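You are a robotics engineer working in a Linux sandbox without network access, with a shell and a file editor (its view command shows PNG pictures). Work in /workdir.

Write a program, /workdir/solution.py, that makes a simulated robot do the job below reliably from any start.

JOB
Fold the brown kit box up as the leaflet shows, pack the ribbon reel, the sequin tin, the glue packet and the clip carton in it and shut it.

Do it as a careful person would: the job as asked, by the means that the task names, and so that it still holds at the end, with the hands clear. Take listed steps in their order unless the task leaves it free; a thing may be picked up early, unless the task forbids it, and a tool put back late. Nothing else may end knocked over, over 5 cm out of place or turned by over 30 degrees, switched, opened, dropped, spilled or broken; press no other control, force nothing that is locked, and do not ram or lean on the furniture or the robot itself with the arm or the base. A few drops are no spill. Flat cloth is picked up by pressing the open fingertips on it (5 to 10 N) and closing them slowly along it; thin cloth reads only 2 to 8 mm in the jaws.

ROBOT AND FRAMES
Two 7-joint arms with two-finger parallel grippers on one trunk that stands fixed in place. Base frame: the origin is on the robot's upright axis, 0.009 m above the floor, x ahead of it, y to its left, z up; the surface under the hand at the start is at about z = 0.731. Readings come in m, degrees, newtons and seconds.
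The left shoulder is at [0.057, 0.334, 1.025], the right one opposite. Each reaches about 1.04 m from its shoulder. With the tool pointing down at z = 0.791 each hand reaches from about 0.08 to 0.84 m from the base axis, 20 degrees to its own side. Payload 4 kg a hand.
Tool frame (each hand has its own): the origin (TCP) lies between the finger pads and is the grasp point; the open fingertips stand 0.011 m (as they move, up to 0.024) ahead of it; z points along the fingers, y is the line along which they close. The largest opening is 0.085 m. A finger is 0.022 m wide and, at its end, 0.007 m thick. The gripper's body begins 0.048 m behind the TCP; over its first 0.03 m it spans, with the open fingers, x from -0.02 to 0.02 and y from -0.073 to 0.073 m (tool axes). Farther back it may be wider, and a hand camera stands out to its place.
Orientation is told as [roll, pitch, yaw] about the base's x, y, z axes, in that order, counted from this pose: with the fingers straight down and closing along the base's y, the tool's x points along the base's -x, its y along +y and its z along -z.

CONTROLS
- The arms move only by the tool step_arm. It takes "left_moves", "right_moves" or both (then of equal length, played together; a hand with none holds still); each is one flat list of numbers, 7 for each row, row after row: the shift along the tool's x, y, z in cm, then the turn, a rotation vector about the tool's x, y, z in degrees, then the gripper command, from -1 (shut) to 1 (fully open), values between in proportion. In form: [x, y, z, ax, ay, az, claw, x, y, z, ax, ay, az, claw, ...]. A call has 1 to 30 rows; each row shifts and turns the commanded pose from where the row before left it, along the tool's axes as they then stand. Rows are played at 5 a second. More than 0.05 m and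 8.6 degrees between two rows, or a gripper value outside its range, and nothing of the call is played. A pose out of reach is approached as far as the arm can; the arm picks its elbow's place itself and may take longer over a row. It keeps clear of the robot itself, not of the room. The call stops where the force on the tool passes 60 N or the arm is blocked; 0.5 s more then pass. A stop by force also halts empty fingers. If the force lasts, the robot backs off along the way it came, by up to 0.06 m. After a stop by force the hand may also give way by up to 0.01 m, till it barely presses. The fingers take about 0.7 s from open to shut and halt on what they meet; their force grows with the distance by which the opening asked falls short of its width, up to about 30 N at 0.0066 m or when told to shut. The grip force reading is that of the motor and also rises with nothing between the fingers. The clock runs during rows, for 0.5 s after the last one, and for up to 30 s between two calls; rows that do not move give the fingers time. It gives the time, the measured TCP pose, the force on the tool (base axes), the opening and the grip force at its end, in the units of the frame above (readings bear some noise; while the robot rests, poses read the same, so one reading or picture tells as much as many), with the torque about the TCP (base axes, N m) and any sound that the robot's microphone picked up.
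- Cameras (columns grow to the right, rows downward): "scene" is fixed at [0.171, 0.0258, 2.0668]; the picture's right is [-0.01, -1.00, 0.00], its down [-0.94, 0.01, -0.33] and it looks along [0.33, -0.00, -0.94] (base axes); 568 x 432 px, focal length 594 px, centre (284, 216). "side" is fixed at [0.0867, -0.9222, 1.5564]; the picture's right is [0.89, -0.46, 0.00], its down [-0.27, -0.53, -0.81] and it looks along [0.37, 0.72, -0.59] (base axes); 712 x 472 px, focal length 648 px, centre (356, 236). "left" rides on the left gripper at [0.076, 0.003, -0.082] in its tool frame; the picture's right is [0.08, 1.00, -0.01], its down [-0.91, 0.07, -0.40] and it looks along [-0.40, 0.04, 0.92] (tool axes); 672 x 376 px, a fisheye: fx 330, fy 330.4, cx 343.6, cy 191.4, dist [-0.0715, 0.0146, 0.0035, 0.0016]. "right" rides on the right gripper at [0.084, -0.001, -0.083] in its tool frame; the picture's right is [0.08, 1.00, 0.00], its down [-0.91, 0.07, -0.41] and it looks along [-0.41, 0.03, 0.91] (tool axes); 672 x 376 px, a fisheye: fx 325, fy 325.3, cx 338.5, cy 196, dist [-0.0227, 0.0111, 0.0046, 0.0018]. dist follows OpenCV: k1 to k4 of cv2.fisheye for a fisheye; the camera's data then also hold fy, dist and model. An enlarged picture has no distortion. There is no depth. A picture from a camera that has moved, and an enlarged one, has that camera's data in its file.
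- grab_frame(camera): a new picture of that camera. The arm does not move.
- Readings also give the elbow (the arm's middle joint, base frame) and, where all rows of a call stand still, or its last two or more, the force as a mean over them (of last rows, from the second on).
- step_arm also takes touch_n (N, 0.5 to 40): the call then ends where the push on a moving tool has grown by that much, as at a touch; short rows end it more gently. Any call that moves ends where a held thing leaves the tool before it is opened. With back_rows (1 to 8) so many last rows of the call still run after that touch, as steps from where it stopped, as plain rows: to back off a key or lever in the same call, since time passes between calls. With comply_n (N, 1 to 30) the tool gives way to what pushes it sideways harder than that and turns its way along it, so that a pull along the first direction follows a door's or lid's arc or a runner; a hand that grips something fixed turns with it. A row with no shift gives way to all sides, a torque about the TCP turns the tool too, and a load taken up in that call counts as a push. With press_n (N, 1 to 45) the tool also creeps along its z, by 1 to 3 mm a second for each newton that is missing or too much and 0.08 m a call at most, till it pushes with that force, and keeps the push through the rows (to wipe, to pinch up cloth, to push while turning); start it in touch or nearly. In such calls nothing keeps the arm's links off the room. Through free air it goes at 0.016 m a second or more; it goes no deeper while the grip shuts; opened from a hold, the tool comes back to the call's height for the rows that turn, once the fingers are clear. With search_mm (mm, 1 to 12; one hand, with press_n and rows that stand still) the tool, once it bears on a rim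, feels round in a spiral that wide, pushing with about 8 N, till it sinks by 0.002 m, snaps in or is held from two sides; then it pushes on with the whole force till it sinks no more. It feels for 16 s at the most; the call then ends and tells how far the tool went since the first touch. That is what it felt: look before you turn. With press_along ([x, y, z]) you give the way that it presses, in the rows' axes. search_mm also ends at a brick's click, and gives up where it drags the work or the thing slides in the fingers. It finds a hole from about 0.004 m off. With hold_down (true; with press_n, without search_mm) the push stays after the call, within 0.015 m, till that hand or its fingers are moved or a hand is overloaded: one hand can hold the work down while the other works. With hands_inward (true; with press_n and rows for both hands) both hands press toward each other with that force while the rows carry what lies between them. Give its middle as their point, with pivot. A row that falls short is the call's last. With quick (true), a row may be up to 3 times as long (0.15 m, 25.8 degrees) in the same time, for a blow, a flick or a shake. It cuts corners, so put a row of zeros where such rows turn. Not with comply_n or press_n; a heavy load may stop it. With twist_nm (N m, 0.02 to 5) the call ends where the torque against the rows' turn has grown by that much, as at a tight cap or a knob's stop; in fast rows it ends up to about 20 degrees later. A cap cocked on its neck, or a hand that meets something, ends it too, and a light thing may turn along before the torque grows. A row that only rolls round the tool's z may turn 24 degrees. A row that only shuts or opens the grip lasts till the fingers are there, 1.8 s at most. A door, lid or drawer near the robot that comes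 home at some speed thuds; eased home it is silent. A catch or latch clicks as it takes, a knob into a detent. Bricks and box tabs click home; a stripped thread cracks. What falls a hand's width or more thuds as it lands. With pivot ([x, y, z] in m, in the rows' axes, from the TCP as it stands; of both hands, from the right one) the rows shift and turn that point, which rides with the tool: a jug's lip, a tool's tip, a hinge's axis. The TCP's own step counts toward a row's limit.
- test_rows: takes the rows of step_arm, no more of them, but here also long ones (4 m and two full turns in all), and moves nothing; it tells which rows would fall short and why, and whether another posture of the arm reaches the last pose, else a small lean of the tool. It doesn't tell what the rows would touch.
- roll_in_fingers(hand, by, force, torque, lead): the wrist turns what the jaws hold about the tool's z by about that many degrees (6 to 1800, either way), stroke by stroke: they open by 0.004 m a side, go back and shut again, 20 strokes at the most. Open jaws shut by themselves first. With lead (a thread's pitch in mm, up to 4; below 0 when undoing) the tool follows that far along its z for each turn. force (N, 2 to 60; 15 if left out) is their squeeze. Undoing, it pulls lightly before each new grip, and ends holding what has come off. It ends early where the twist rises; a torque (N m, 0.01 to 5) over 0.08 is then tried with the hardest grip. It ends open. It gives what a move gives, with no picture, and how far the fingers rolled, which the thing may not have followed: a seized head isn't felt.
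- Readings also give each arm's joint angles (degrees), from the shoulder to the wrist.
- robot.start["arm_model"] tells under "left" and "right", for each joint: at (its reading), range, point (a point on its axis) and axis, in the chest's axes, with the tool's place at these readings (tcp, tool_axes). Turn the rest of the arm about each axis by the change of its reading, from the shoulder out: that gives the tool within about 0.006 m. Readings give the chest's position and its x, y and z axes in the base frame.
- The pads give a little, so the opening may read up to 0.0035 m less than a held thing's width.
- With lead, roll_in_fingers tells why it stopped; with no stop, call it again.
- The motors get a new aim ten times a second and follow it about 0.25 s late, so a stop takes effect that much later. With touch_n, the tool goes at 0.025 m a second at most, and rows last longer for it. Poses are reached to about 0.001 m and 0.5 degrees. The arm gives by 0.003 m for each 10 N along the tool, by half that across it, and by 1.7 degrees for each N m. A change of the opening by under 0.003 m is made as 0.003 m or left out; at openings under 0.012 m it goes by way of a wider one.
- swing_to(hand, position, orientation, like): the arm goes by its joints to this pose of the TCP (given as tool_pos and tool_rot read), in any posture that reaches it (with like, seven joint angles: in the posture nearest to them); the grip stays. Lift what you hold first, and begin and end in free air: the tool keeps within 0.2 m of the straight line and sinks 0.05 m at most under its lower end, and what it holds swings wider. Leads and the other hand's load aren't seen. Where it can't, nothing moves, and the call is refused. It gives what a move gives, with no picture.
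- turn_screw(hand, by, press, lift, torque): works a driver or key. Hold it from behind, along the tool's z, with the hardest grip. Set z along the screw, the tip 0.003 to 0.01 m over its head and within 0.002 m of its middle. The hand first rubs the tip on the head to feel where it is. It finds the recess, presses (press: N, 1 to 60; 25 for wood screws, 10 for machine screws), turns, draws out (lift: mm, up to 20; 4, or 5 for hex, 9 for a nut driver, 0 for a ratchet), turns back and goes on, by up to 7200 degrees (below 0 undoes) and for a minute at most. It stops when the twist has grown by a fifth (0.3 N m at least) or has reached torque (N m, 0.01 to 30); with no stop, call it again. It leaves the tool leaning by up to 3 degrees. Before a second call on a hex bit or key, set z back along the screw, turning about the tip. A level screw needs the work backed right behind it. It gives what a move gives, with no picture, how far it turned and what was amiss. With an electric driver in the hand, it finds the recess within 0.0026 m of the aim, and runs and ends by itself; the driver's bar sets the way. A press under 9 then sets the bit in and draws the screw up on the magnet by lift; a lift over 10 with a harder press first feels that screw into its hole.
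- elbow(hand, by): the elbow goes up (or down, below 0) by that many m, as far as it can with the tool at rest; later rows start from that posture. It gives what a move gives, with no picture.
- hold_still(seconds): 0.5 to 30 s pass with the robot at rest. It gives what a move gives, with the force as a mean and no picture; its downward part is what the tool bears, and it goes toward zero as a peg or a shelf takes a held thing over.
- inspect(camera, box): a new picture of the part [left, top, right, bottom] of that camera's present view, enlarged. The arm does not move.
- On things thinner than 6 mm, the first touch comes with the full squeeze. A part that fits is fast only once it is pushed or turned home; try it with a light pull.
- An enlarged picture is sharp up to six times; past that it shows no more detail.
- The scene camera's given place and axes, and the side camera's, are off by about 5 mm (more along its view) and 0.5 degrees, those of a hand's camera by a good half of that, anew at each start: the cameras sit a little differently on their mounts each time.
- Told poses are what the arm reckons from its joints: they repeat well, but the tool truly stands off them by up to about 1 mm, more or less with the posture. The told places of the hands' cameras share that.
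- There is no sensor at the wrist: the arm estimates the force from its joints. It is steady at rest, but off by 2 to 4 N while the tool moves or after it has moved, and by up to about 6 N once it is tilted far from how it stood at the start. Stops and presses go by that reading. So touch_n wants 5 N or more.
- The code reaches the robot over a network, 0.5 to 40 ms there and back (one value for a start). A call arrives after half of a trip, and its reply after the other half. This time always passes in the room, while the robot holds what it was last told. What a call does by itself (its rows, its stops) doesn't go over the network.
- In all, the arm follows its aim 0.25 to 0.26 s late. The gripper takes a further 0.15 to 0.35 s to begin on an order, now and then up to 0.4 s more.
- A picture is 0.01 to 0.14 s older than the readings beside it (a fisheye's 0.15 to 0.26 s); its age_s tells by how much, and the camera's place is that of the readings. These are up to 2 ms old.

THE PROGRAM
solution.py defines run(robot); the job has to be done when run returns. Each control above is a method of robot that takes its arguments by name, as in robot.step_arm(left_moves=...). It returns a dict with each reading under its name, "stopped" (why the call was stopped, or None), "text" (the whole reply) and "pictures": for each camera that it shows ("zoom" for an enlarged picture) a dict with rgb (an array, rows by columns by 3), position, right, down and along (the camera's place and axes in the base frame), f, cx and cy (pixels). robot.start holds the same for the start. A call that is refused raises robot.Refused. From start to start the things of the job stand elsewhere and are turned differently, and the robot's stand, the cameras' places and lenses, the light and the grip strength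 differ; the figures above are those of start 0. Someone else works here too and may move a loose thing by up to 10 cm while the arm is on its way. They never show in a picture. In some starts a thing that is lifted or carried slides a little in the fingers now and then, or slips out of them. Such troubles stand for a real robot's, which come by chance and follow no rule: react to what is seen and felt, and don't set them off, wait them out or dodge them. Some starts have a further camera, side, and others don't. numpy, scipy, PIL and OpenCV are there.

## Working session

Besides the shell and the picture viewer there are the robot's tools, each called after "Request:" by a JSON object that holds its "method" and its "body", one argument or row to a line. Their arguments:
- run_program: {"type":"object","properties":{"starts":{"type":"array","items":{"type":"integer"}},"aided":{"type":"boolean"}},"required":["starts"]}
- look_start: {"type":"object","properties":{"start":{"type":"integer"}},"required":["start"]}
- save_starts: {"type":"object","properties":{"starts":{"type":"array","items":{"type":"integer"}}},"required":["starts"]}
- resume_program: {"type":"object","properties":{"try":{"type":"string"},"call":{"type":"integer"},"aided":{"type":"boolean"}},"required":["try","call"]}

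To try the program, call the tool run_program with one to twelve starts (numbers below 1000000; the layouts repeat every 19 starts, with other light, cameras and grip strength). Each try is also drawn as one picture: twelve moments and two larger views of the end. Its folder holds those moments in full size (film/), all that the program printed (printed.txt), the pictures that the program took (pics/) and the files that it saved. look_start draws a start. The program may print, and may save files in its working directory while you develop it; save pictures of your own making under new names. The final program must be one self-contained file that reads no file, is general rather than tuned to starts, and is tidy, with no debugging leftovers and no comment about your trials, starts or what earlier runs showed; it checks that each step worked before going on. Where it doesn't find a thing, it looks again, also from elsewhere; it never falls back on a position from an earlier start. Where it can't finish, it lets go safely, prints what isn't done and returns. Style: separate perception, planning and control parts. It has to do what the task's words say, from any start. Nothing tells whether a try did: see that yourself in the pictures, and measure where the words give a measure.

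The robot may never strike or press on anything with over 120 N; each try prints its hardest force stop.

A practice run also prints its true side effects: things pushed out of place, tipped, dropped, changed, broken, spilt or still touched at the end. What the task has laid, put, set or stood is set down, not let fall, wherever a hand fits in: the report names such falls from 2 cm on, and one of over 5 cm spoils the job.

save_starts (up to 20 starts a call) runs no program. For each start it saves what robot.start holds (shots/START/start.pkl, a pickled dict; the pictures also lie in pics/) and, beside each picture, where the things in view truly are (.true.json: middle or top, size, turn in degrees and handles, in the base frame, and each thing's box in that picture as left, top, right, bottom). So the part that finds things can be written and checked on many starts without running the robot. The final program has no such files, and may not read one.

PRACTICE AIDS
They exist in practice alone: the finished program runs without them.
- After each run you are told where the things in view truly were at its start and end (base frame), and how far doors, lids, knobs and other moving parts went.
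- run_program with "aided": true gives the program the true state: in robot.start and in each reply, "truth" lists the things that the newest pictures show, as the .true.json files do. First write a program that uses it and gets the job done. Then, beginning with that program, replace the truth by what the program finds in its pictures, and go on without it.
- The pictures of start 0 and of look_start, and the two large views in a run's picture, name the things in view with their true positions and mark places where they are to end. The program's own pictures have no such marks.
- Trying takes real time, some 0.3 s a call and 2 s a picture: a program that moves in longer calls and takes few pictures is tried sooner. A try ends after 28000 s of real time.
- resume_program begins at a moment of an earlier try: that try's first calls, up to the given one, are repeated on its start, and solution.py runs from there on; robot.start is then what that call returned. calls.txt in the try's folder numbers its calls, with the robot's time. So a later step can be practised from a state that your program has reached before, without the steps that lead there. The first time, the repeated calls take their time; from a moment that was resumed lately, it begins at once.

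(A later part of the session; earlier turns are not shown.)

```bash
cd /workdir && cat src/c_sight.py src/e_arms.py
```

```text
# ======================================================================== perception

TABLE_GUESS = 738.0

# The colour of a thing, as weights on the logarithms of red, green and blue, and how much it outdoes its ground in that.
Kind = namedtuple('Kind', 'colour contrast round')
KINDS = {
    'ribbon reel': Kind((1, -0.5, -0.5), 0.30, True),
    'sequin tin': Kind((-0.7, 1, -0.3), 0.30, True),
    'glue packet': Kind((0.2, 0.3, 0.5), 0.15, False),
    'clip carton': Kind((-0.2, -0.8, 1), 0.30, False),
}
# A thing as seen from above; yaw is the direction of its length.
Thing = namedtuple('Thing', 'middle yaw length width')
# A straight border on the table: the points p with (p - point) @ inward > 0 are on its free side.
Border = namedtuple('Border', 'point inward half_length')


def sample(image, pixels):
    """An image's values at these (column, row) places; NaN outside it."""
    places = pixels.astype(np.float32)
    return cv2.remap(image, places[..., 0], places[..., 1], cv2.INTER_LINEAR, borderValue=(np.nan,) * 4)


def hue(rgb):
    """Two numbers for a colour that don't change with its brightness."""
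    logs = np.log(rgb + 6)
    return np.stack([logs[..., 0] - logs[..., 2], logs[..., 1] - (logs[..., 0] + logs[..., 2]) / 2], axis=-1)


def level_grid(middle, reach, z, cell):
    """A square of level points, x along its rows and y along its columns."""
    steps = np.arange(-round(reach / cell), round(reach / cell) + 1) * cell
    return np.stack(np.broadcast_arrays(middle[0] + steps[:, None], middle[1] + steps, float(z)), axis=-1)


class View:
    """One picture, with its camera and with the hands that may hide part of it."""

    def __init__(self, camera, lens, mount, hands):
        self.camera, self.lens, self.mount, self.hands = camera, lens, mount, hands
        self.rgb = np.asarray(lens['rgb'], np.float32)

    def placement(self):
        """The camera's place and axes, set right by the shift and turn of its mount."""
        axes = np.column_stack([self.lens[key] for key in ('right', 'down', 'along')])
        place = 1000 * np.asarray(self.lens['position']) + axes @ self.mount[:3]
        return place, axes @ Rotation.from_rotvec(self.mount[3:], degrees=True).as_matrix()

    def project(self, points):
        place, axes = self.placement()
        rays = (points - place) @ axes
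        if self.lens.get('model') == 'fisheye':
            off_axis = np.hypot(rays[..., 0], rays[..., 1]) + 1e-9
            angle = np.arctan2(off_axis, rays[..., 2])
            scale = angle * np.polyval([*self.lens['dist'][::-1], 1], angle ** 2) / off_axis
        else:
            scale = 1 / np.maximum(rays[..., 2], 1)
        focal = [self.lens['f'], self.lens.get('fy', self.lens['f'])]
        return rays[..., :2] * scale[..., None] * focal + [self.lens['cx'] - 0.5, self.lens['cy'] - 0.5]

    def colours(self, points):
        return sample(self.rgb, self.project(points))

    def hidden(self, points):
        place = self.placement()[0]
        lines = place + np.linspace(0.12, 1, 70)[:, None, None] * (points - place)
        away = np.linalg.norm(lines - place, axis=-1) > 45
        return np.any([(clearance(hand, lines) < 4) & away for hand in self.hands], axis=(0, 1))

    def silhouette(self, frame, angles):
        """The points of the box that lie on its outline in this picture: panel, flat place and outward direction."""
        cover, found = np.zeros(self.rgb.shape[:2], np.float32), []
        for name, (points, outward) in RIMS.items():
            under, over, beyond, along = self.project(frame.world(folded(
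                name, [points, points + CARD * UP, points + outward, points + np.cross(UP, outward)], angles)))
            normal = (along - under) @ [[0, 1], [-1, 0]]
            normal *= (np.sign(np.sum(normal * (beyond - under), axis=1)) / np.linalg.norm(normal, axis=1))[:, None]
            upper = np.sum(normal * (over - under), axis=1, keepdims=True) > 0
            outline = np.where(upper, over, under)
            cv2.fillPoly(cover, [np.round(np.clip(outline, -5000, 5000) * 16).astype(np.int32)], 1, shift=4)
            found.append((np.full(len(points), name), points + CARD * UP * upper, normal, outline))
        names, points, normals, pixels = map(np.concatenate, zip(*found))
        free = sample(cover, pixels + np.array([2.0, 4.0, 6.0])[:, None, None] * normals).max(axis=0) < 0.3
        for name in set(names[free]):
            mine = free & (names == name)
            free[mine] = ~self.hidden(frame.world(folded(name, points[mine], angles)))
        return names[free], points[free], normals[free], pixels[free]

    def card_edges(self, frame, angles, card, reach):
        """Where card meets its ground within reach of the box's outline; NaN where it doesn't."""
        names, points, normals, pixels = self.silhouette(frame, angles)
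        if not len(names):
            return names, points, normals, np.zeros(0)
        span = int(reach * self.lens['f'] / (self.placement()[0][2] - frame.origin[2])) + 6
        offsets = np.arange(-span, span + 0.1, 0.5)
        profiles = sample(self.rgb, pixels[:, None] + offsets[:, None] * normals[:, None])
        like = ndimage.uniform_filter1d(np.nan_to_num(likeness(profiles, card)), 5, axis=1)
        fall = -ndimage.gaussian_filter1d(profiles[..., 0] - profiles[..., 2], 2, axis=1, order=1)
        rank = np.where((like[:, :-12] > 0) & (like[:, 12:] < 0), np.nan_to_num(fall[:, 6:-6]), 0)
        best = rank.argmax(axis=1) + 6
        near = best[:, None] + np.arange(-3, 4)
        weights = np.maximum(np.take_along_axis(fall, near, axis=1), 1e-3) ** 2
        offset = np.where(rank.max(axis=1) > 0.5, np.sum(weights * offsets[near], axis=1) / weights.sum(axis=1), np.nan)
        return names, points, normals, np.sum(pixels * normals, axis=1) + offset


def likeness(rgb, card):
    """From 1 for the card's hue down to -1 for quite another."""
    return np.clip(2 - np.linalg.norm(hue(rgb) - card, axis=-1) / 0.17, -1, 1)


class Sight:
    """Keeps track of where the box is and how its creases stand, and finds the other things."""

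    def __init__(self):
        self.frame = Frame(480, 60, TABLE_GUESS, 0)
        self.angles = dict.fromkeys(PANELS, 0.0)
        self.mounts = {camera: np.zeros(6) for camera in ('scene', *HANDS)}
        self.card = {}

    def view(self, camera, reply, reading):
        return View(camera, reply['pictures'][camera], self.mounts[camera], [hand_state(reading, hand) for hand in HANDS])

    def learn_card(self, view):
        """Take the card's hue in this camera from the flat blank."""
        colours = view.colours(self.frame.world(level_grid((0, -20), 65, CARD, 3) * [1, 3, 1]))
        self.card[view.camera] = np.median(hue(colours[colours[..., 0] > 0.6 * np.nanmedian(colours[..., 0])]), axis=0)

    def find_blank(self, view):
        """Search a view of the whole table for the flat blank."""
        hues = hue(view.colours(level_grid((480, 0), 300, TABLE_GUESS, 4))).reshape(-1, 2)
        low, high = np.nanpercentile(hues[:, 0], [80, 96])
        self.card[view.camera] = np.median(hues[(hues[:, 0] >= low) & (hues[:, 0] <= high)], axis=0)
        self.search(view, 320, 180)
        self.learn_card(view)
        return self.fit([view], reaches=(14, 7, 4)) > 0.5

    def search(self, view, reach, swing):
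        """Move the frame to where, within reach and swing, the box's shadow covers card best."""
        cell, size, z = 4.0, 380, self.frame.origin[2] + CARD
        like = np.nan_to_num(likeness(view.colours(level_grid(self.frame.origin, size + reach, z, cell)), self.card[view.camera]))
        eye, best = view.placement()[0], (-np.inf, None)
        for yaw in self.frame.yaw + sweep(-swing, swing, 3):
            shadow = np.zeros((2 * round(size / cell) + 1,) * 2, np.float32)
            for name, panel in PANELS.items():
                corners = Frame(*self.frame.origin, yaw).world(folded(name, [(*p, CARD) for p in panel.outline], self.angles))
                cast = eye + (corners - eye) * (z - eye[2]) / (corners[:, 2:] - eye[2]) - self.frame.origin
                cv2.fillPoly(shadow, [np.round((cast[:, 1::-1] + size) / cell).astype(np.int32)], 1)
            template = 2 * shadow - cv2.dilate(shadow, np.ones((9, 9))) - 0.7 * cv2.erode(shadow, np.ones((9, 9)))
            _, score, _, (column, row) = cv2.minMaxLoc(cv2.matchTemplate(like.astype(np.float32), template, cv2.TM_CCORR))
            if score > best[0]:
                best = score, Frame(*(self.frame.origin + [row * cell - reach, column * cell - reach, 0]), wrap(yaw))
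        self.frame = best[1]

    def fit(self, views, creases=(), mounts=False, reaches=(9, 4, 2)):
        """Fit the frame, the angles of these creases and, if asked, the cameras' mounts to the box's outline.

        Gives the share of the outline that is then seen where it should be.
        """
        cameras = sorted({view.camera for view in views}) if mounts else []
        z = self.frame.origin[2]
        first = np.concatenate([[*self.frame.origin[:2], self.frame.yaw], [self.angles[name] for name in creases],
                                *(self.mounts[camera] for camera in cameras)])
        leeway = np.array([10, 10, 4] + [20] * len(creases) + [2, 2, 5, 0.3, 0.3, 0.3] * len(cameras))

        def misfit(values, edges):
            self.frame = Frame(*values[:2], z, values[2])
            self.angles.update(zip(creases, values[3:]))
            for camera, mount in zip(cameras, values[3 + len(creases):].reshape(-1, 6)):
                self.mounts[camera][:] = mount
            errors = []
            for view, (names, points, normals, seen) in zip(views, edges):
                points = points.copy()
                for name in set(names):
                    points[names == name] = folded(name, points[names == name], self.angles)
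                errors.append(np.sum(view.project(self.frame.world(points)) * normals, axis=1) - seen)
            return np.concatenate(errors)

        values = first
        for reach in reaches:
            edges = [view.card_edges(self.frame, self.angles, self.card[view.camera], reach) for view in views]
            values = optimize.least_squares(
                lambda trial: np.append(np.nan_to_num(misfit(trial, edges)), (trial - first) / leeway),
                values, x_scale=leeway, loss='cauchy', f_scale=reach / 3, ftol=1e-4).x
        errors = misfit(values, edges)
        return np.sum(np.abs(errors) < 2) / max(len(errors), 30)

    def borders(self, view):
        """The table's near edge and the leaflet's foot."""
        around = np.concatenate([points + 14 * outward for points, outward in RIMS.values()])
        colours = view.colours(self.frame.world(around)[None])
        table = np.median(colours[likeness(colours, self.card[view.camera]) < -0.5], axis=0)
        steps, best = np.arange(-420, 421, 3.0), {-1: (0.1, None), 1: (0.1, None)}
        for yaw in sweep(-36, 36, 1):
            line = Frame(*self.frame.world([0, -70, 0]), yaw)
            points = line.world(np.stack(np.broadcast_arrays(steps[:, None], np.arange(-520, 521, 10), 0), axis=-1))
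            colours = view.colours(points)
            lighter = np.log((colours[..., 2] + 6) / (table[2] + 6))
            foreign = np.minimum(np.hypot(np.linalg.norm(hue(colours) - hue(table), axis=-1), 0.4 * lighter) / 0.3, 1)
            foreign[np.all(np.abs(self.frame.local(points)[..., :2] + [0, 72]) < [135, 270], axis=-1)] = 0.5
            for side, feature, length in ((-1, foreign, 1000), (1, np.clip(lighter / 0.7, 0, 1), 420)):
                strips = ndimage.uniform_filter1d(np.nan_to_num(feature), length // 10, axis=1, mode='constant')
                rise = ndimage.correlate1d(strips, side * np.repeat([-1, 1], 5) / 5, axis=0) * (side * steps > 20)[:, None]
                if rise.max() > best[side][0]:
                    point = points[np.unravel_index(rise.argmax(), rise.shape)]
                    best[side] = rise.max(), Border(point, -side * line.axes[:, 0], length / 2)
        return best[-1][1], best[1][1]

    def find_thing(self, view, name, near, reach, cell):
        """The best match for a thing within reach of a place, or None."""
        kind, z = KINDS[name], near[2]
        points = level_grid(near, reach, z, cell)
        shade = np.log(view.colours(points) + 6) @ kind.colour
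        seen = np.isfinite(shade)
        if not seen.any():
            return None
        shade = ndimage.gaussian_filter(np.where(seen, shade, np.nanmax(shade)), 0.6)
        best = kind.contrast, None
        for level in np.arange(np.percentile(shade, 20), shade.max(), 0.04):
            for contour in cv2.findContours((shade > level).astype(np.uint8), cv2.RETR_LIST, cv2.CHAIN_APPROX_SIMPLE)[0]:
                hull = cv2.convexHull(contour)[:, 0, ::-1].astype(np.float32)
                middle, sides, yaw = cv2.minAreaRect(hull)
                width, length = (np.sort(sides) + 0.7) * cell
                fill = cv2.contourArea(hull) / max(np.prod(sides), 1)
                if not (36 < width and length < min(70, 1.35 * width) and 0.7 < fill < 0.88 if kind.round else
                        15 < width < 58 and 38 < length < 76 and fill > 0.84):
                    continue
                border, outward = rim(hull, 1)
                inner, outer = (ndimage.map_coordinates(shade, (border + step * outward)[:, :2].T, order=1, mode='nearest')
                                for step in np.array([-1, 1]) * (1 + 1.2 / cell) + 0.4)
                score = np.percentile(inner - outer, 25)
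                if score > best[0]:
                    best = score, Thing(points[0, 0] + [*np.multiply(middle, cell), 0],
                                        wrap(yaw + 90 * (sides[1] > sides[0]), 180), length, width)
        self.score = best[0]
        return best[1]


# ======================================================================== control

def give(hand, tip):
    """The arm's compliance at this place, in mm/N."""
    out = (tip - SHOULDER[hand]) * [1, 1, 0]
    reach = np.linalg.norm(out)
    axes = np.column_stack([out / reach, np.cross(UP, out / reach), UP])
    scale = reach / 600
    return axes @ np.array([[0.64, 0, 0.26], [0, 0.95 * scale, 0], [0.26, 0, 0.68 * scale ** 2]]) @ axes.T


def encode(hand, way):
    """A waypoint as numbers that can be blended: TCP, lean, turn within the wrist's range, and opening."""
    lean = Rotation.align_vectors([way.axes[:, 2]], [-UP])[0]
    x, y, _ = lean.inv().apply(-way.axes[:, 0])
    middle = 155 * SIDE[hand]
    yaw = middle + wrap(np.degrees(np.arctan2(y, x)) - middle)
    return np.array([*(way.tip - way.axes[:, 2] * tip_length(way.width)), *lean.as_rotvec(degrees=True)[:2], yaw, way.width])


def attitude(pose):
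    return Rotation.from_rotvec([*pose[3:5], 0], degrees=True) * Rotation.from_matrix(tool(pose[5]))


class Arms:
    """Moves both hands through absolute waypoints."""

    def __init__(self, robot):
        self.robot = robot
        self.reading = robot.start
        self.aim = {hand: encode(hand, self.now(hand)) for hand in HANDS}
        self.sag = {hand: np.zeros(3) for hand in HANDS}
        self.heard = ''

    def now(self, hand):
        return hand_state(self.reading, hand)

    def grip_force(self, hand):
        return self.reading[hand + '_grip_force']

    def wait(self, seconds):
        self.reading = self.robot.hold_still(seconds=seconds)
        self.heard += str(self.reading.get('heard', ''))

    def trim(self, hand):
        """Make up for how far a hand that hangs free stands off its aim."""
        self.sag[hand] = np.clip(0.75 * (encode(hand, self.now(hand)) - self.aim[hand])[:3], -3, 3)

    def unwind(self):
        """Roll both hands by half a turn toward the middle of their last joint's range."""
        self.reading = self.robot.step_arm(**{
            hand + '_moves': [0, 0, 0, 0, 0, -12.0 * SIDE[hand] * float(np.sign(self.reading[hand + '_joint angles'][6])), 1] * 15
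            for hand in HANDS})
        self.aim = {hand: encode(hand, self.now(hand)) for hand in HANDS}

    def move(self, paths, step=45, **options):
        """Play a path for one hand or both; tell whether a touch that was asked for ended it."""
        poses = {hand: [encode(hand, way._replace(tip=way.tip + give(hand, way.tip) @ way.push - self.sag[hand]))
                        for way in ways] for hand, ways in paths.items()}
        while any(poses.values()):
            poses = {hand: self._in_rows(hand, goals, step) for hand, goals in poses.items() if goals}
            count = min(30, max(map(len, poses.values())))
            played = self._play({hand: (rows + rows[-1:] * count)[:count] for hand, rows in poses.items()}, options)
            if self.reading['stopped']:
                if 'touch_n' in options:
                    return True
                raise Trouble(self.reading['stopped'])
            poses = {hand: rows[played:] for hand, rows in poses.items()}
        return False

    def _in_rows(self, hand, goals, step):
        poses = [self.aim[hand]]
        for goal in goals:
            change = goal - poses[-1]
            count = int(max(np.linalg.norm(change[:3]) / step, (np.hypot(*change[3:5]) + abs(change[5])) / 8.5)) + 1
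            poses += [np.append(pose[:6], goal[6]) for pose in np.linspace(poses[-1], goal, count + 1)[1:]]
        return poses[1:]

    def _play(self, poses, options):
        """One call of the robot; keeps the aims in step with its commanded poses and gives the count of rows played."""
        moves = {}
        for hand, rows in poses.items():
            moves[hand + '_moves'] = np.concatenate([
                [*attitude(last).inv().apply(pose[:3] - last[:3]) / 10,
                 *(attitude(last).inv() * attitude(pose)).as_rotvec(degrees=True), 2 * pose[6] / OPEN - 1]
                for last, pose in zip([self.aim[hand]] + rows, rows)]).tolist()
        self.reading = self.robot.step_arm(**moves, **options)
        self.heard += str(self.reading.get('heard', ''))
        short = dict(re.findall(r'(left|right) hand out of reach[^\n]*?row (\d+)', self.reading['text']))
        played = min([*map(int, short.values()), *map(len, poses.values())])
        self.aim.update({hand: rows[played - 1].copy() for hand, rows in poses.items()})
        shortfall = 0
        for hand in HANDS if self.reading['stopped'] else short:
            reached = encode(hand, self.now(hand))
            shortfall = max(shortfall, np.linalg.norm((reached - self.aim[hand])[:6]))
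            self.aim[hand][:6] = reached[:6]
        if short and shortfall > 25:
            raise Trouble('a pose was out of reach')
        return played
```

```bash
cd /workdir && cat dev/ops2.py
```

```text
class Holder:
    def __init__(s,A,F,h,spot,R,force=28): s.A,s.F,s.h,s.spot,s.R,s.force=A,F,h,spot,R,force
    def way(s,side=(0,0)): return s.F.way((*s.spot,3),s.R,0,(*side,-s.force))
    def up(s,z=80): return s.F.way((*s.spot,z),s.R)
    def down(s): return [s.up(),s.up(10),s.up(3),s.F.way((*s.spot,3),s.R,0,(0,0,-s.force/2)),s.way()]
    def off(s): return [s.F.way((*s.spot,3),s.R,0,(0,0,-s.force/2)),s.up(3),s.up(7),s.up()]
class Flap:
    def __init__(s,A,F,h,RR,H,n,L): s.A,s.F,s.h,s.RR,s.H,s.n,s.L=A,F,h,RR,np.array(H,float),np.array(n,float),L
    def pt(s,d,z,fn=0,fz=0): return s.F.way((*(s.H+s.n*d),z),s.RR,0,(*(s.n*fn),fz))
    def lift(s,hold,pre=17,top=80,bite=3,low=12,first=17):
        A,h,L,pt=s.A,s.h,s.L,s.pt; o=hold.h; E=-L-5
        hd=lambda f: hold.way(-s.n*f*pre/17)
        A.move({h:[pt(E-7,75),pt(E-7,10),pt(E-7,4)]}); A.trim(h)
        A.move({h:[pt(E-6,0,0,-4),pt(E,0,4,-6),pt(E+bite/2,-1,first*.7,-7),pt(E+bite,-1,first+2,-7)],o:[hd(0),hd(2),hd(8),hd(13)]})
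        def lift(t,N=pre):
            T=np.interp(t,[0,15],[60/L,200/L]); N=np.interp(t,[0,15],[first,N])
            return pt(-(L-bite)*cos(t)-1.5*sin(t)-5,1.5+(L-bite)*sin(t)-1.5*cos(t),N*cos(t)+T*sin(t),T*cos(t)-N*sin(t))
        ts=sweep(0,top,8)
        A.move({h:[lift(t) for t in ts],o:[hd(13*cos(t)+2*sin(t)) for t in ts]})
        A.move({h:[lift(top,4),pt(-L*cos(top)-12,L+6),pt(-L-20,L+6),pt(-L-20,low)],o:[hd(0)]})
    def under(s,t,gap=0): return s.pt(-s.L*cos(t)-1.5*sin(t)-13-gap,max(s.L*sin(t)-14,4))
    def over(s,t):
        r=s.L-10; T=150/r; cs,cz=np.interp(t,[130,150],[13,5]),np.interp(t,[130,150],[6,0])
        return s.pt(-r*cos(t)-1.5*sin(t)-cs,r*sin(t)-1.5*cos(t)+1.5-cz,T*sin(t),T*cos(t))
    def press(s,top,dwell,first=35):
        A,h=s.A,s.h
        A.move({h:[s.under(t) for t in sweep(first,90,11)]+[s.over(t) for t in sweep(100,top,11)]})
        if dwell: A.wait(dwell)
        A.robot.grab_frame(camera=h)
        A.move({h:[s.over(t) for t in sweep(top,95,16)]+[s.under(75),s.under(50)]})
        A.robot.grab_frame(camera=h)
    def away(s): return [s.pt(-s.L*.64-14,80)]
FOOT=np.array([(11,7),(7.5,13),(-7.5,13),(-11,7),(-11,-7),(-7.5,-13),(7.5,-13),(11,-7)])
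def ear(A,F,h,RR,su,sv,top,dwell):
    H=np.array([81.5*su,82.5*sv]); a=np.array([0,sv]); b=np.array([-su,0])
    foot=FOOT@(F.axes.T@RR)[:2,:2].T
    def pt(e,z=8,gap=0,r=36):
        d=a*cos(e)+b*sin(e); n=-a*sin(e)+b*cos(e)
        return F.way((*(H+r*d-(1.5+gap+(foot@n).max())*n),z),RR)
    A.move({h:[pt(0,80,28),pt(0,10,28)]}); A.trim(h); A.move({h:[pt(e) for e in sweep(0,top,12)]})
    if dwell: A.wait(dwell)
    A.robot.grab_frame(camera=h)
    A.move({h:[pt(e) for e in sweep(top,60,18)]+[pt(60,80)]})
    A.robot.grab_frame(camera=h)

def raise_front(A,F,hold,look,U=45):
    h='left'
    def under(a,p=None):
        if p is None: p=np.interp(a,[0,12,50,90],[36,52,54,54])
        l=np.interp(a,[25,75],[20,0]); d=np.interp(a,[20,80],[21,11])
        e=np.array([-54*cos(a)-49*cos(a+p)-1.5*sin(a+p),1.5+54*sin(a)+49*sin(a+p)-1.5*cos(a+p)])
        if a+p+l<90: e=e-d*np.array([-sin(l),cos(l)])
        else: e=e-d*np.array([-cos(a+p),sin(a+p)])
        k=np.interp(a+p+l,[125,150],[1,0])
        e=e-(5+8*k)*np.array([cos(l),sin(l)])-6*k*(a+p+l>90)*np.array([-sin(l),cos(l)])
        return F.way((U,86.5-e[0],max(e[1],4)),F.tool(180,0,l),0,(0,-2.5,0))
    def over(p):
        r=np.interp(p,[85,95],[38,28]); k=np.interp(p,[85,95],[5,-5]); T=130/r
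        c=np.array([r*sin(p)-1.5*cos(p)-k,56+r*cos(p)+1.5*sin(p)])
        return F.way((U,87.5-c[0],c[1]+1),F.tool(180,np.interp(p,[55,100],[0,7])),0,(0,-T*max(cos(p),0),-T))
    A.move({h:[F.way((0,212,30),F.tool(180)),F.way((U,212,30),F.tool(180,0,20)),F.way((U,206,5),F.tool(180,0,20))]}); A.trim(h)
    A.move({h:[under(0,20),under(0)]+[under(t) for t in sweep(0,15,4)]+[under(t) for t in sweep(20,84,8)]}); look()
    for ps in((55,62,70),(80,90),(100,110),(120,),(128,135)):
        A.move({h:[over(p) for p in ps]}); look()
def tuck(A,F,hold,look,U=-45):
    h='right'; R=F.tool(0,-8)
    def pt(z,w,gap=0): return F.way((U,88+gap-w/2,z),R,w)
    A.move({h:hold.off()+[F.way((-30,-100,110),F.tool(-170)),F.way((-30,-100,110),F.tool(-90)),F.way((U,-100,110),R,50),pt(85,50,7)]}); A.trim(h); look()
    A.move({h:[pt(55,50,7),pt(26,50,5)]},step=8); look()
    for ws in((42,34),(26,18)):
        A.move({h:[pt(24,w,0) for w in ws for _ in(0,1)]}); look()
    A.move({h:[pt(24,10,0)]*2}); look()
    A.move({h:[pt(24,2,-4)]*2}); look()
    RL=F.tool(180,7)
    A.move({'left':[F.way((45,50,65),RL),F.way((45,82,65),RL),F.way((45,82,52),RL,0,(0,0,-10))]},step=10); look()
    A.move({'left':[F.way((45,82,52),RL,0,(0,0,-25))]},step=10); look()
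    A.move({'left':[F.way((45,82,65),RL)]}); A.move({h:[pt(24,25,7)]*3}); look()
TIP=np.array([(sx*x,sy*y,z) for x,y,z in((10,5,0),(11,7,-2),(7.5,13,-7)) for sx in(1,-1) for sy in(1,-1)],float)
def touch(F,P,n,R,force=0,drag=(0,0,0)):
    n=np.asarray(n,float); V=TIP@(F.axes.T@R).T; d=V@n; w=np.exp(-(d-d.min())/1.0); c=w@V/w.sum(); c+=n*(d.min()-c@n)
    return F.way(np.asarray(P)-c,R,0,-n*force+np.asarray(drag))
def lidpt(F,K,L,r=147,f=1.0,drag=0,l=42):
    t=K+L; P=np.array([0,-86.5-48*cos(K)-r*cos(t),1.5+48*sin(K)+r*sin(t)]); n=np.array([0,-sin(t),-cos(t)])
    return touch(F,P+1.5*n,n,F.tool(-90,0,-l),f,(0,drag,0))
def raise_back(A,F,look):
    h='right'; R=F.tool(-90,0,-42)
    def grip(K,w=0,r=19):
        L=min(K*.7,9); f=np.interp(K,[0,48],[100,74]); t=K+L
        return F.way((0,-86.5-48*cos(K)-162.2*cos(t)-r*cos(t+f),1.5+48*sin(K)+162.2*sin(t)+r*sin(t+f)),F.tool(-180,0,t+f-90),w)
    A.move({h:[grip(0,30,70),grip(0,30,55)]}); A.trim(h)
    A.move({h:[grip(0,30),grip(0,0),grip(0,0)]})
    A.move({h:[grip(K) for K in sweep(0,48,5)]}); A.wait(2); look()
    A.move({h:[grip(K) for K in sweep(48,15,6)]+[grip(15,36),grip(15,36),grip(15,36,95)]}); look()
    A.move({h:[F.way((0,-340,160),R),F.way((0,-340,13),R)]}); A.trim(h); look()
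    A.move({h:[lidpt(F,K,0) for K in sweep(5,45,5)]}); look()
    A.move({h:[lidpt(F,K,(K-45)/4) for K in sweep(50,90,5)]}); look()
    A.wait(6)
    A.move({h:[lidpt(F,K,0) for K in sweep(90,30,7)]}); look()
def lidframe(K,L):
    t=K+L; return np.array([0,-86.5-48*cos(K),1.5+48*sin(K)]),np.array([0,-cos(t),sin(t)]),np.array([0,sin(t),cos(t)])
def wingpt(F,R,su,K,L,W,f=0,s=122,d=22,gap=0):
    o,a,b=lidframe(K,L); x=np.array([su,0,0.])
    n=x*sin(W)-b*cos(W); P=o+s*a+76.5*x+d*(x*cos(W)+b*sin(W))+(1.5+gap)*n
    return touch(F,P,n,R,f,b*1.0)
def pack(A,F,h,t,spot,yaw,high):
    c=np.array(t['centre'])*1000; sz=np.array(t['size'])*1000; G=Frame(c[0],c[1],F.origin[2],F.yaw if h=='left' else t['yaw']); w=sz[1]
    R=G.tool(yaw if h=='left' else 0); Q=F.tool(yaw); o=min(w+22,85); g=w-3
    A.move({h:[G.way((0,0,high),R,o),G.way((0,0,40),R,o)]}); A.trim(h)
    A.move({h:[G.way((0,0,4),R,o),G.way((0,0,4),R,g),G.way((0,0,4),R,g)]},step=20); log('  size',f1(sz),A.reading[h+'_grip_force'])
    A.move({h:[G.way((0,0,high),R,g),F.way((*spot,high),Q,g),F.way((*spot,60),Q,g),F.way((*spot,20),Q,g)]}); A.trim(h)
    A.move({h:[F.way((*spot,7),Q,g)]+[F.way((*spot,7),Q,w+6)]*3},step=8)
    A.move({h:[F.way((*spot,high),Q,w+6)]})
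def raise_back(A,F,look,hold):
    h='right'; R=F.tool(0,-30)
    def w(K,L,gap=0,f=3.5): return wingpt(F,R,-1,K,L,63,0 if gap else f,112,15,gap)
    a=w(0,0,25); a=a._replace(tip=np.r_[a.tip[:2],w(0,0).tip[2]],push=np.zeros(3))
    A.move({h:[a._replace(tip=a.tip+[0,0,70]),a]}); A.trim(h)
    A.move({h:[w(0,0)]*2},step=10); look()
    A.move({h:[w(K,min(K*.7,10)) for K in sweep(0,45,4)]}); look()
    A.move({h:[w(K,10) for K in sweep(50,90,5)]}); look()
    A.wait(6)
    A.move({h:[w(K,0,f=2) for K in sweep(90,30,7)]+[w(30,0,40)]}); look()
def squeeze(A,F,K0,look):
    def both(K,L,W,gap=0,s=122,d=22,up=0):
        o,a,b=lidframe(K,L); r={}
        for h,su,yaw in(('left',-1,0),('right',1,-180)):
            R=F.tool(yaw,su*np.interp(W,[80,95],[5,12]),np.interp(K+L,[40,90,155],[-8,-22,-32])*(1 if su>0 else 0))
            w=wingpt(F,R,su,K,L,95,4.5 if W==95 else 0,s,d)
            r[h]=w._replace(tip=w.tip+F.axes@[su*gap,0,up],push=w.push*(W==95)+F.axes@(-a*(K>60)))
        return r
    def go(l,**k): A.move({h:[x[h] for x in l] for h in HANDS},**k)
    go([both(K0,0,60,45,up=130),both(K0,0,60,45)]); A.trim('left'); A.trim('right')
    go([both(K0,0,60,6),both(K0,0,95)],step=8); look()
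    go([both(K,(K-K0)/5,95) for K in sweep(K0,70,4)]); look()
    go([both(K,(K-K0)/5,95) for K in sweep(74,90,4)]); zoom_at(A.robot,'side',F.world((0,-30,90)),200)
    for Ls in((14,20,26,32),(37,42),(48,54),(61,68)):
        go([both(90,L,95) for L in Ls]); look()
        if np.linalg.norm(A.force('right'))>14: raise SystemError
    go([both(90,68,94,15),both(90,68,94,15,up=80)]); look()
def fork(F,K,L,inn=0,gap=0,s=112,w=38):
    o,a,b=lidframe(K,L); R=F.tool(-148,np.interp(K+L,[45,100],[-28,-15]),np.interp(K+L,[45,100],[10,0])); X=F.axes.T@R
    B=o+s*a+np.array([np.interp(inn,[0,.25,1],[-85,-78,-55])-gap,0,0])+b*np.interp(inn,[0,.25,1],[9,-1.5,-1.5])
    return F.way(B-11*X[:,0]-w/2*X[:,1],R,w,b*1.0+[4*inn,0,0])
def lidpt(F,K,L,r=147,f=1.0,drag=0,l=42,gap=0):
    t=K+L; P=np.array([0,-86.5-48*cos(K)-r*cos(t),1.5+48*sin(K)+r*sin(t)]); n=np.array([0,-sin(t),-cos(t)])
    return touch(F,P+(1.5+gap)*n,n,F.tool(-180,0,-l),f,(0,drag,0))
def raise_back(A,F,look,f0=72):
    h='right'; R=F.tool(-180,0,-42)
    def grip(K,w=0,r=19):
        L=min(K*.7,9); f=np.interp(K,[0,48],[f0+4,f0-4]); t=K+L
        return F.way((0,-86.5-48*cos(K)-162.2*cos(t)-r*cos(t+f),1.5+48*sin(K)+162.2*sin(t)+r*sin(t+f)),F.tool(-180,0,t+f-90),w)
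    A.move({h:[grip(0,30,70),grip(0,30,55)]}); A.trim(h)
    A.move({h:[grip(0,30),grip(0,0),grip(0,0)]})
    A.move({h:[grip(K) for K in sweep(0,55,5)]}); A.wait(2); look()
    A.move({h:[grip(K) for K in sweep(55,15,6)]+[grip(15,36),grip(15,36),grip(15,36,75)]}); look()
    A.move({h:[F.way((0,-360,160),R),F.way((0,-350,45),R)]}); A.trim(h)
    A.move({h:[lidpt(F,K,0) for K in sweep(15,45,5)]}); look()
    A.move({h:[lidpt(F,K,(K-45)/4) for K in sweep(50,90,5)]}); look()
    A.wait(6)
    A.move({h:[lidpt(F,K,0) for K in sweep(90,30,7)]}); look()
def cap(F,L,w=80,gap=0,up=0,f=1):
    e=90-L; lam=e+13
    zf=lambda v: 49.5+1.5/cos(e)+(v+86.5)*np.tan(np.radians(e))
    vf=-88-gap+80*cos(lam); P=np.array([0,vf,zf(vf)+up])-w/2*np.array([0,cos(lam),sin(lam)])
    return F.way(P,F.tool(-180,0,-lam),w,(0,f*sin(e),-f*cos(e)))
def flappt(F,R,L,f,N=0,r=32,gap=0):
    o,a,b=lidframe(90,L); d=a*cos(f)+b*sin(f); n=a*sin(f)-b*cos(f)
    return o+162.2*a+r*d+(1.5+gap)*n
def shut(robot,A,F):
    look=lambda: robot.grab_frame(camera='side'); R=F.tool(-180,0,-42); RL=F.tool(270,0,25)
    A.move({'right':[F.way((0,-360,240),R),F.way((0,-350,80),R)],'left':[F.way((0,200,100),RL)]}); A.trim('right')
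    A.move({'left':[F.way((0,92,80),RL),F.way((0,92,56),RL)]}); A.trim('left'); A.move({'left':[F.way((0,92,48),RL,0,(0,0,-15))]})
    A.move({'right':[lidpt(F,K,(K-30)/6) for K in sweep(30,90,7)]}); look()
    for Ls in((18,26,34),(40,46,52),(58,64)):
        A.move({'right':[lidpt(F,90,L,np.interp(L,[10,60],[147,110])) for L in Ls]}); look()
        if np.linalg.norm(A.force('right'))>10: return
    A.move({'right':[lidpt(F,90,64,r,l=39) for r in (95,80,70)]+[cap(F,64,w,4) for w in(0,15,30,45,60,72,80,80)]}); look()
    A.move({'right':[cap(F,66,80,0)]}); zoom_at(robot,'side',F.world((0,0,70)),160)
    A.move({'left':[F.way((0,92,49),RL),F.way((0,94,56),RL),F.way((0,125,60),RL)]})
    A.move({'right':[cap(F,71,80,0)]}); look()
    RV=F.tool(270,0,10)
    def push(L,f,N,gap=0): return F.way(flappt(F,RV,L,f,r=38.3)+[0,10+gap,-10],RV,0,(0,-N,0))
    A.move({'left':[push(71,68,0,12),push(71,68,0),push(71,80,1),push(71,90,2),push(71,102,2.7)]},step=6); zoom_at(robot,'side',F.world((0,0,70)),160)
    A.move({'right':[cap(F,75),cap(F,80,f=3)]},step=4); look()
    if np.linalg.norm(A.force('right'))>12: return
    A.move({'left':[F.way((0,115,62),RV)]})
    A.move({'right':[cap(F,85,f=2),cap(F,90,f=3)]},step=4); look()
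    A.move({'right':[cap(F,92,f=10)]},step=4); look(); A.wait(8)
    A.move({'right':[cap(F,90,gap=3,f=0),cap(F,90,gap=5,up=80,f=0)]}); look()
    A.wait(25)
    zoom_at(robot,'side',F.world((0,0,40)),160)
```

```bash
cd /workdir; for f in dev/e4.py dev/e7.py dev/e8.py dev/e9.py dev/e15.py dev/e5.py dev/e6.py; do echo "## $f"; cat $f; done
```

```text
## dev/e4.py
def run(robot):
    robot,A=dev_start(robot,6); F=DEV.F=Frame(540.5,100.9,730.8,-1.0)
    hold=Holder(A,F,'right',(0,-30),F.tool(-180,0,-30)); RL=F.tool(270)
    near=Flap(A,F,'left',RL,(-81.5,20),(1,0),47.3); far=Flap(A,F,'left',RL,(81.5,20),(-1,0),47.3)
    A.move({"left":[F.way((-70,100,100),F.tool(180)),F.way((-140,100,80),RL)],'right':hold.down()})
    near.lift(hold); near.press(134,5)
    A.move({'left':near.away()+[F.way((-100,130,80),RL),F.way((120,130,80),RL)]})
    far.lift(hold); far.press(134,5)
    A.move({'left':far.away()+[F.way((120,130,80),RL)]})
    F=tframe(robot,None)
    ear(A,F,'left',RL,1,1,160,0)
    A.move({'left':[F.way((0,140,80),RL)]})
    ear(A,F,'left',RL,-1,1,160,0)
    RL=F.tool(180)
    A.move({'left':[F.way((0,190,90),RL)]})
    zoom_at(robot,'side',F.world((0,60,20)),170); F=tframe(robot,None)
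    Flap(A,F,'left',RL,(0,86.5),(0,-1),100.5).lift(hold,6,75,4,25)
    def look(z=0):
        robot.grab_frame(camera='left')
    look()
    roll(A,F,RL,look)
## dev/e7.py
def run(robot):
    robot,A=dev_resume(robot,*RESUME); F=DEV.F=Frame(542,102,730.8,-1)
    look=lambda: robot.grab_frame(camera='left')
    R=F.tool(0,-8); RL=F.tool(180)
    def txt(): log([l for l in A.reading['text'].split('\n') if not l.startswith(('left','right','chest','time'))])
    A.move({'right':[F.way((-46,83,90),R,40),F.way((-45,-130,110),F.tool(0)),F.way((0,-130,110),F.tool(-130)),F.way((0,-130,110),F.tool(-270))]})
    A.move({'left':[F.way((0,78,65),RL)]}); A.trim('left'); look()
    for f in (12,25,40):
        A.move({'left':[F.way((0,78,52),RL,0,(0,0,-f))]},step=10); txt(); look()
    A.wait(6); txt(); look()
    A.move({'left':[F.way((0,78,52),RL),F.way((0,78,90),RL)]}); look()
    F=tframe(robot,None)
    hold=Holder(A,F,'left',(0,10),F.tool(270,0,10),20)
    A.move({'left':hold.down()})
    RR=F.tool(-270)
    ear(A,F,'right',RR,1,-1,160,0)
    A.move({'right':[F.way((0,-140,80),RR)]})
    ear(A,F,'right',RR,-1,-1,160,0)
    A.move({'right':[F.way((-140,-260,80),RR)],'left':hold.off()})
    hold=Holder(A,F,'left',(0,-200),F.tool(270,0,22))
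    A.move({'left':[hold.up(110)]+hold.down()})
    F=tframe(robot,'right')
## dev/e8.py
def run(robot):
    robot,A=dev_resume(robot,*RESUME); F=DEV.F=Frame(543.4,100.7,730.8,-0.4)
    look=lambda: robot.grab_frame(camera='right')
    hold=Holder(A,Frame(542.2,101.7,730.8,-0.6),'left',(0,-200),F.tool(270,0,22),24)
    RR=F.tool(-270)
    near=Flap(A,F,'right',RR,(-76.5,-245),(1,0),39.8); far=Flap(A,F,'right',RR,(76.5,-245),(-1,0),39.8)
    near.lift(hold); near.press(150,5)
    A.move({'right':near.away()+[F.way((-100,-320,80),RR),F.way((120,-320,80),RR)]})
    far.F=F=tframe(robot,None)
    far.lift(hold); far.press(150,5)
    F=tframe(robot,None)
    flap=Flap(A,F,'right',F.tool(-180),(0,-296.7),(0,1),38.3)
    A.move({'right':far.away()+[F.way((100,-340,80),RR)]})
    flap.lift(hold); flap.press(160,5)
    A.move({'right':flap.away(),'left':hold.off()})
    hold=Holder(A,F,'left',(0,10),F.tool(270,0,20),15)
    A.move({'left':[F.way((0,-200,110),hold.R),hold.up(110)]+hold.down()})
    F=tframe(robot,'right')
    zoom_at(robot,'side',F.world((0,-120,40)),260)
## dev/e9.py
def run(robot):
    robot,A=dev_resume(robot,*RESUME); F=DEV.F=Frame(543.4,101.2,730.8,-0.4)
    look=lambda: robot.grab_frame(camera='right')
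    RR=F.tool(-270)
    near=Flap(A,F,'right',RR,(-76.5,-235),(1,0),39.8); far=Flap(A,F,'right',RR,(76.5,-235),(-1,0),39.8); flap=Flap(A,F,'right',F.tool(-180),(0,-296.7),(0,1),38.3)
    for p,top in((near,168),(far,168),(flap,178)):
        A.move({'right':p.away()}); p.press(top,6,60); A.move({'right':p.away()})
    F=tframe(robot,None)
    raise_back(A,F,look)
    hold=Holder(A,F,'left',(0,10),F.tool(270,0,20),15); RL=F.tool(270,0,10)
    A.move({'left':hold.off()+[F.way((0,93,80),RL),F.way((0,93,55),RL),F.way((0,93,50),RL,0,(0,0,-12))]})
    A.move({'right':[lidpt(F,K,5) for K in sweep(35,90,7)]}); look()
    for Ls in((10,18,26,34),(40,46,52),(58,64,70),(75,80),(85,90)):
        A.move({'right':[lidpt(F,90,L,np.interp(L,[0,60],[147,125])) for L in Ls]}); robot.grab_frame(camera='side')
    A.move({'right':[lidpt(F,90,92,125,6,2)]}); A.wait(8); robot.grab_frame(camera='side')
    A.move({'right':[lidpt(F,90,L,125,0) for L in(88,80,60,20)]}); look()
    A.wait(5)
    zoom_at(robot,'side',F.world((0,0,40)),200)
## dev/e15.py
def run(robot):
    robot,A=dev_resume(robot,*RESUME); F=DEV.F=Frame(543.4,100.7,730.8,-0.4)
    look=lambda: robot.grab_frame(camera='right')
    hold=Holder(A,Frame(542.2,101.7,730.8,-0.6),'left',(0,-200),F.tool(270,0,22),24)
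    RR=F.tool(-270)
    near=Flap(A,F,'right',RR,(-76.5,-245),(1,0),39.8); far=Flap(A,F,'right',RR,(76.5,-245),(-1,0),39.8)
    near.lift(hold); near.press(169,6)
    A.move({'right':near.away()+[F.way((-100,-320,80),RR),F.way((120,-320,80),RR)]})
    far.F=F=tframe(robot,None)
    far.lift(hold); far.press(169,6)
    F=tframe(robot,None)
    flap=Flap(A,F,'right',F.tool(-180),(0,-296.7),(0,1),38.3)
    A.move({'right':far.away()+[F.way((100,-340,80),RR)]})
    flap.lift(hold); flap.press(118,3)
    A.move({'right':flap.away(),'left':hold.off()})
    hold=Holder(A,F,'left',(0,10),F.tool(270,0,20),20)
    A.move({'left':[F.way((0,-200,110),hold.R),hold.up(110)]+hold.down()})
    F=tframe(robot,'right')
    raise_back(A,F,look)
    A.move({'left':hold.off()+[F.way((0,240,200),F.tool(180),85)],'right':[F.way((0,-370,80),F.tool(-180,0,-42)),F.way((0,-440,240),F.tool(-90),85)]})
    robot.grab_frame(camera='left'); T=dict(DEV.T); look(); T.update(DEV.T); T=T or {k:dict(centre=[.5,y,0],size=[.05]*3,yaw=-90) for k,y in(('ribbon reel',.33),('sequin tin',.33),('glue packet',-.35),('clip carton',-.35))}
    pack(A,F,'left',T['ribbon reel'],(-30,24),180,100)
    pack(A,F,'left',T['sequin tin'],(30,24),180,100)
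    A.move({'left':[F.way((0,240,120),F.tool(270))]})
    pack(A,F,'right',T['glue packet'],(-30,-36),-90,240)
    pack(A,F,'right',T['clip carton'],(30,-36),-90,240)
    F=tframe(robot,'right')
    shut(robot,A,F)
## dev/e5.py
def run(robot):
    robot,A=dev_resume(robot,*RESUME); F=DEV.F=Frame(540.2,100.7,730.8,-0.7)
    hold=Holder(A,Frame(540.5,100.9,730.8,-1.0),'right',(0,-30),F.tool(-180,0,-30)); RL=F.tool(180)
    def look(z=0):
        robot.grab_frame(camera='left')
    raise_front(A,F,hold,look); tuck(A,F,hold,lambda: robot.grab_frame(camera='right'))
## dev/e6.py
def run(robot):
    robot,A=dev_resume(robot,*RESUME); F=DEV.F=Frame(540.2,100.7,730.8,-0.7)
    look=lambda: robot.grab_frame(camera='right')
    h='right'; R=F.tool(0,-8); RL=F.tool(180,7)
    def pt(z,w): return F.way((-45,83.5,z),R,w)
    A.move({h:[pt(24,15)]*3+[pt(16,15)]}); look()
    for i in range(3):
        A.move({h:[pt(15.7,0)]*2}); log(A.reading['right_grip_force'],[l for l in A.reading['text'].split('\n') if not l.startswith(('left_','right_','chest','time'))],[k for k in A.reading if not k.startswith(('left_','right_','chest','time'))]); look()
    A.move({'left':[F.way((45,82,52),RL,0,(0,0,-42))]},step=10); look()
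    A.move({'left':[F.way((45,82,65),RL)]}); A.move({h:[pt(16,40)]*3}); look()
```

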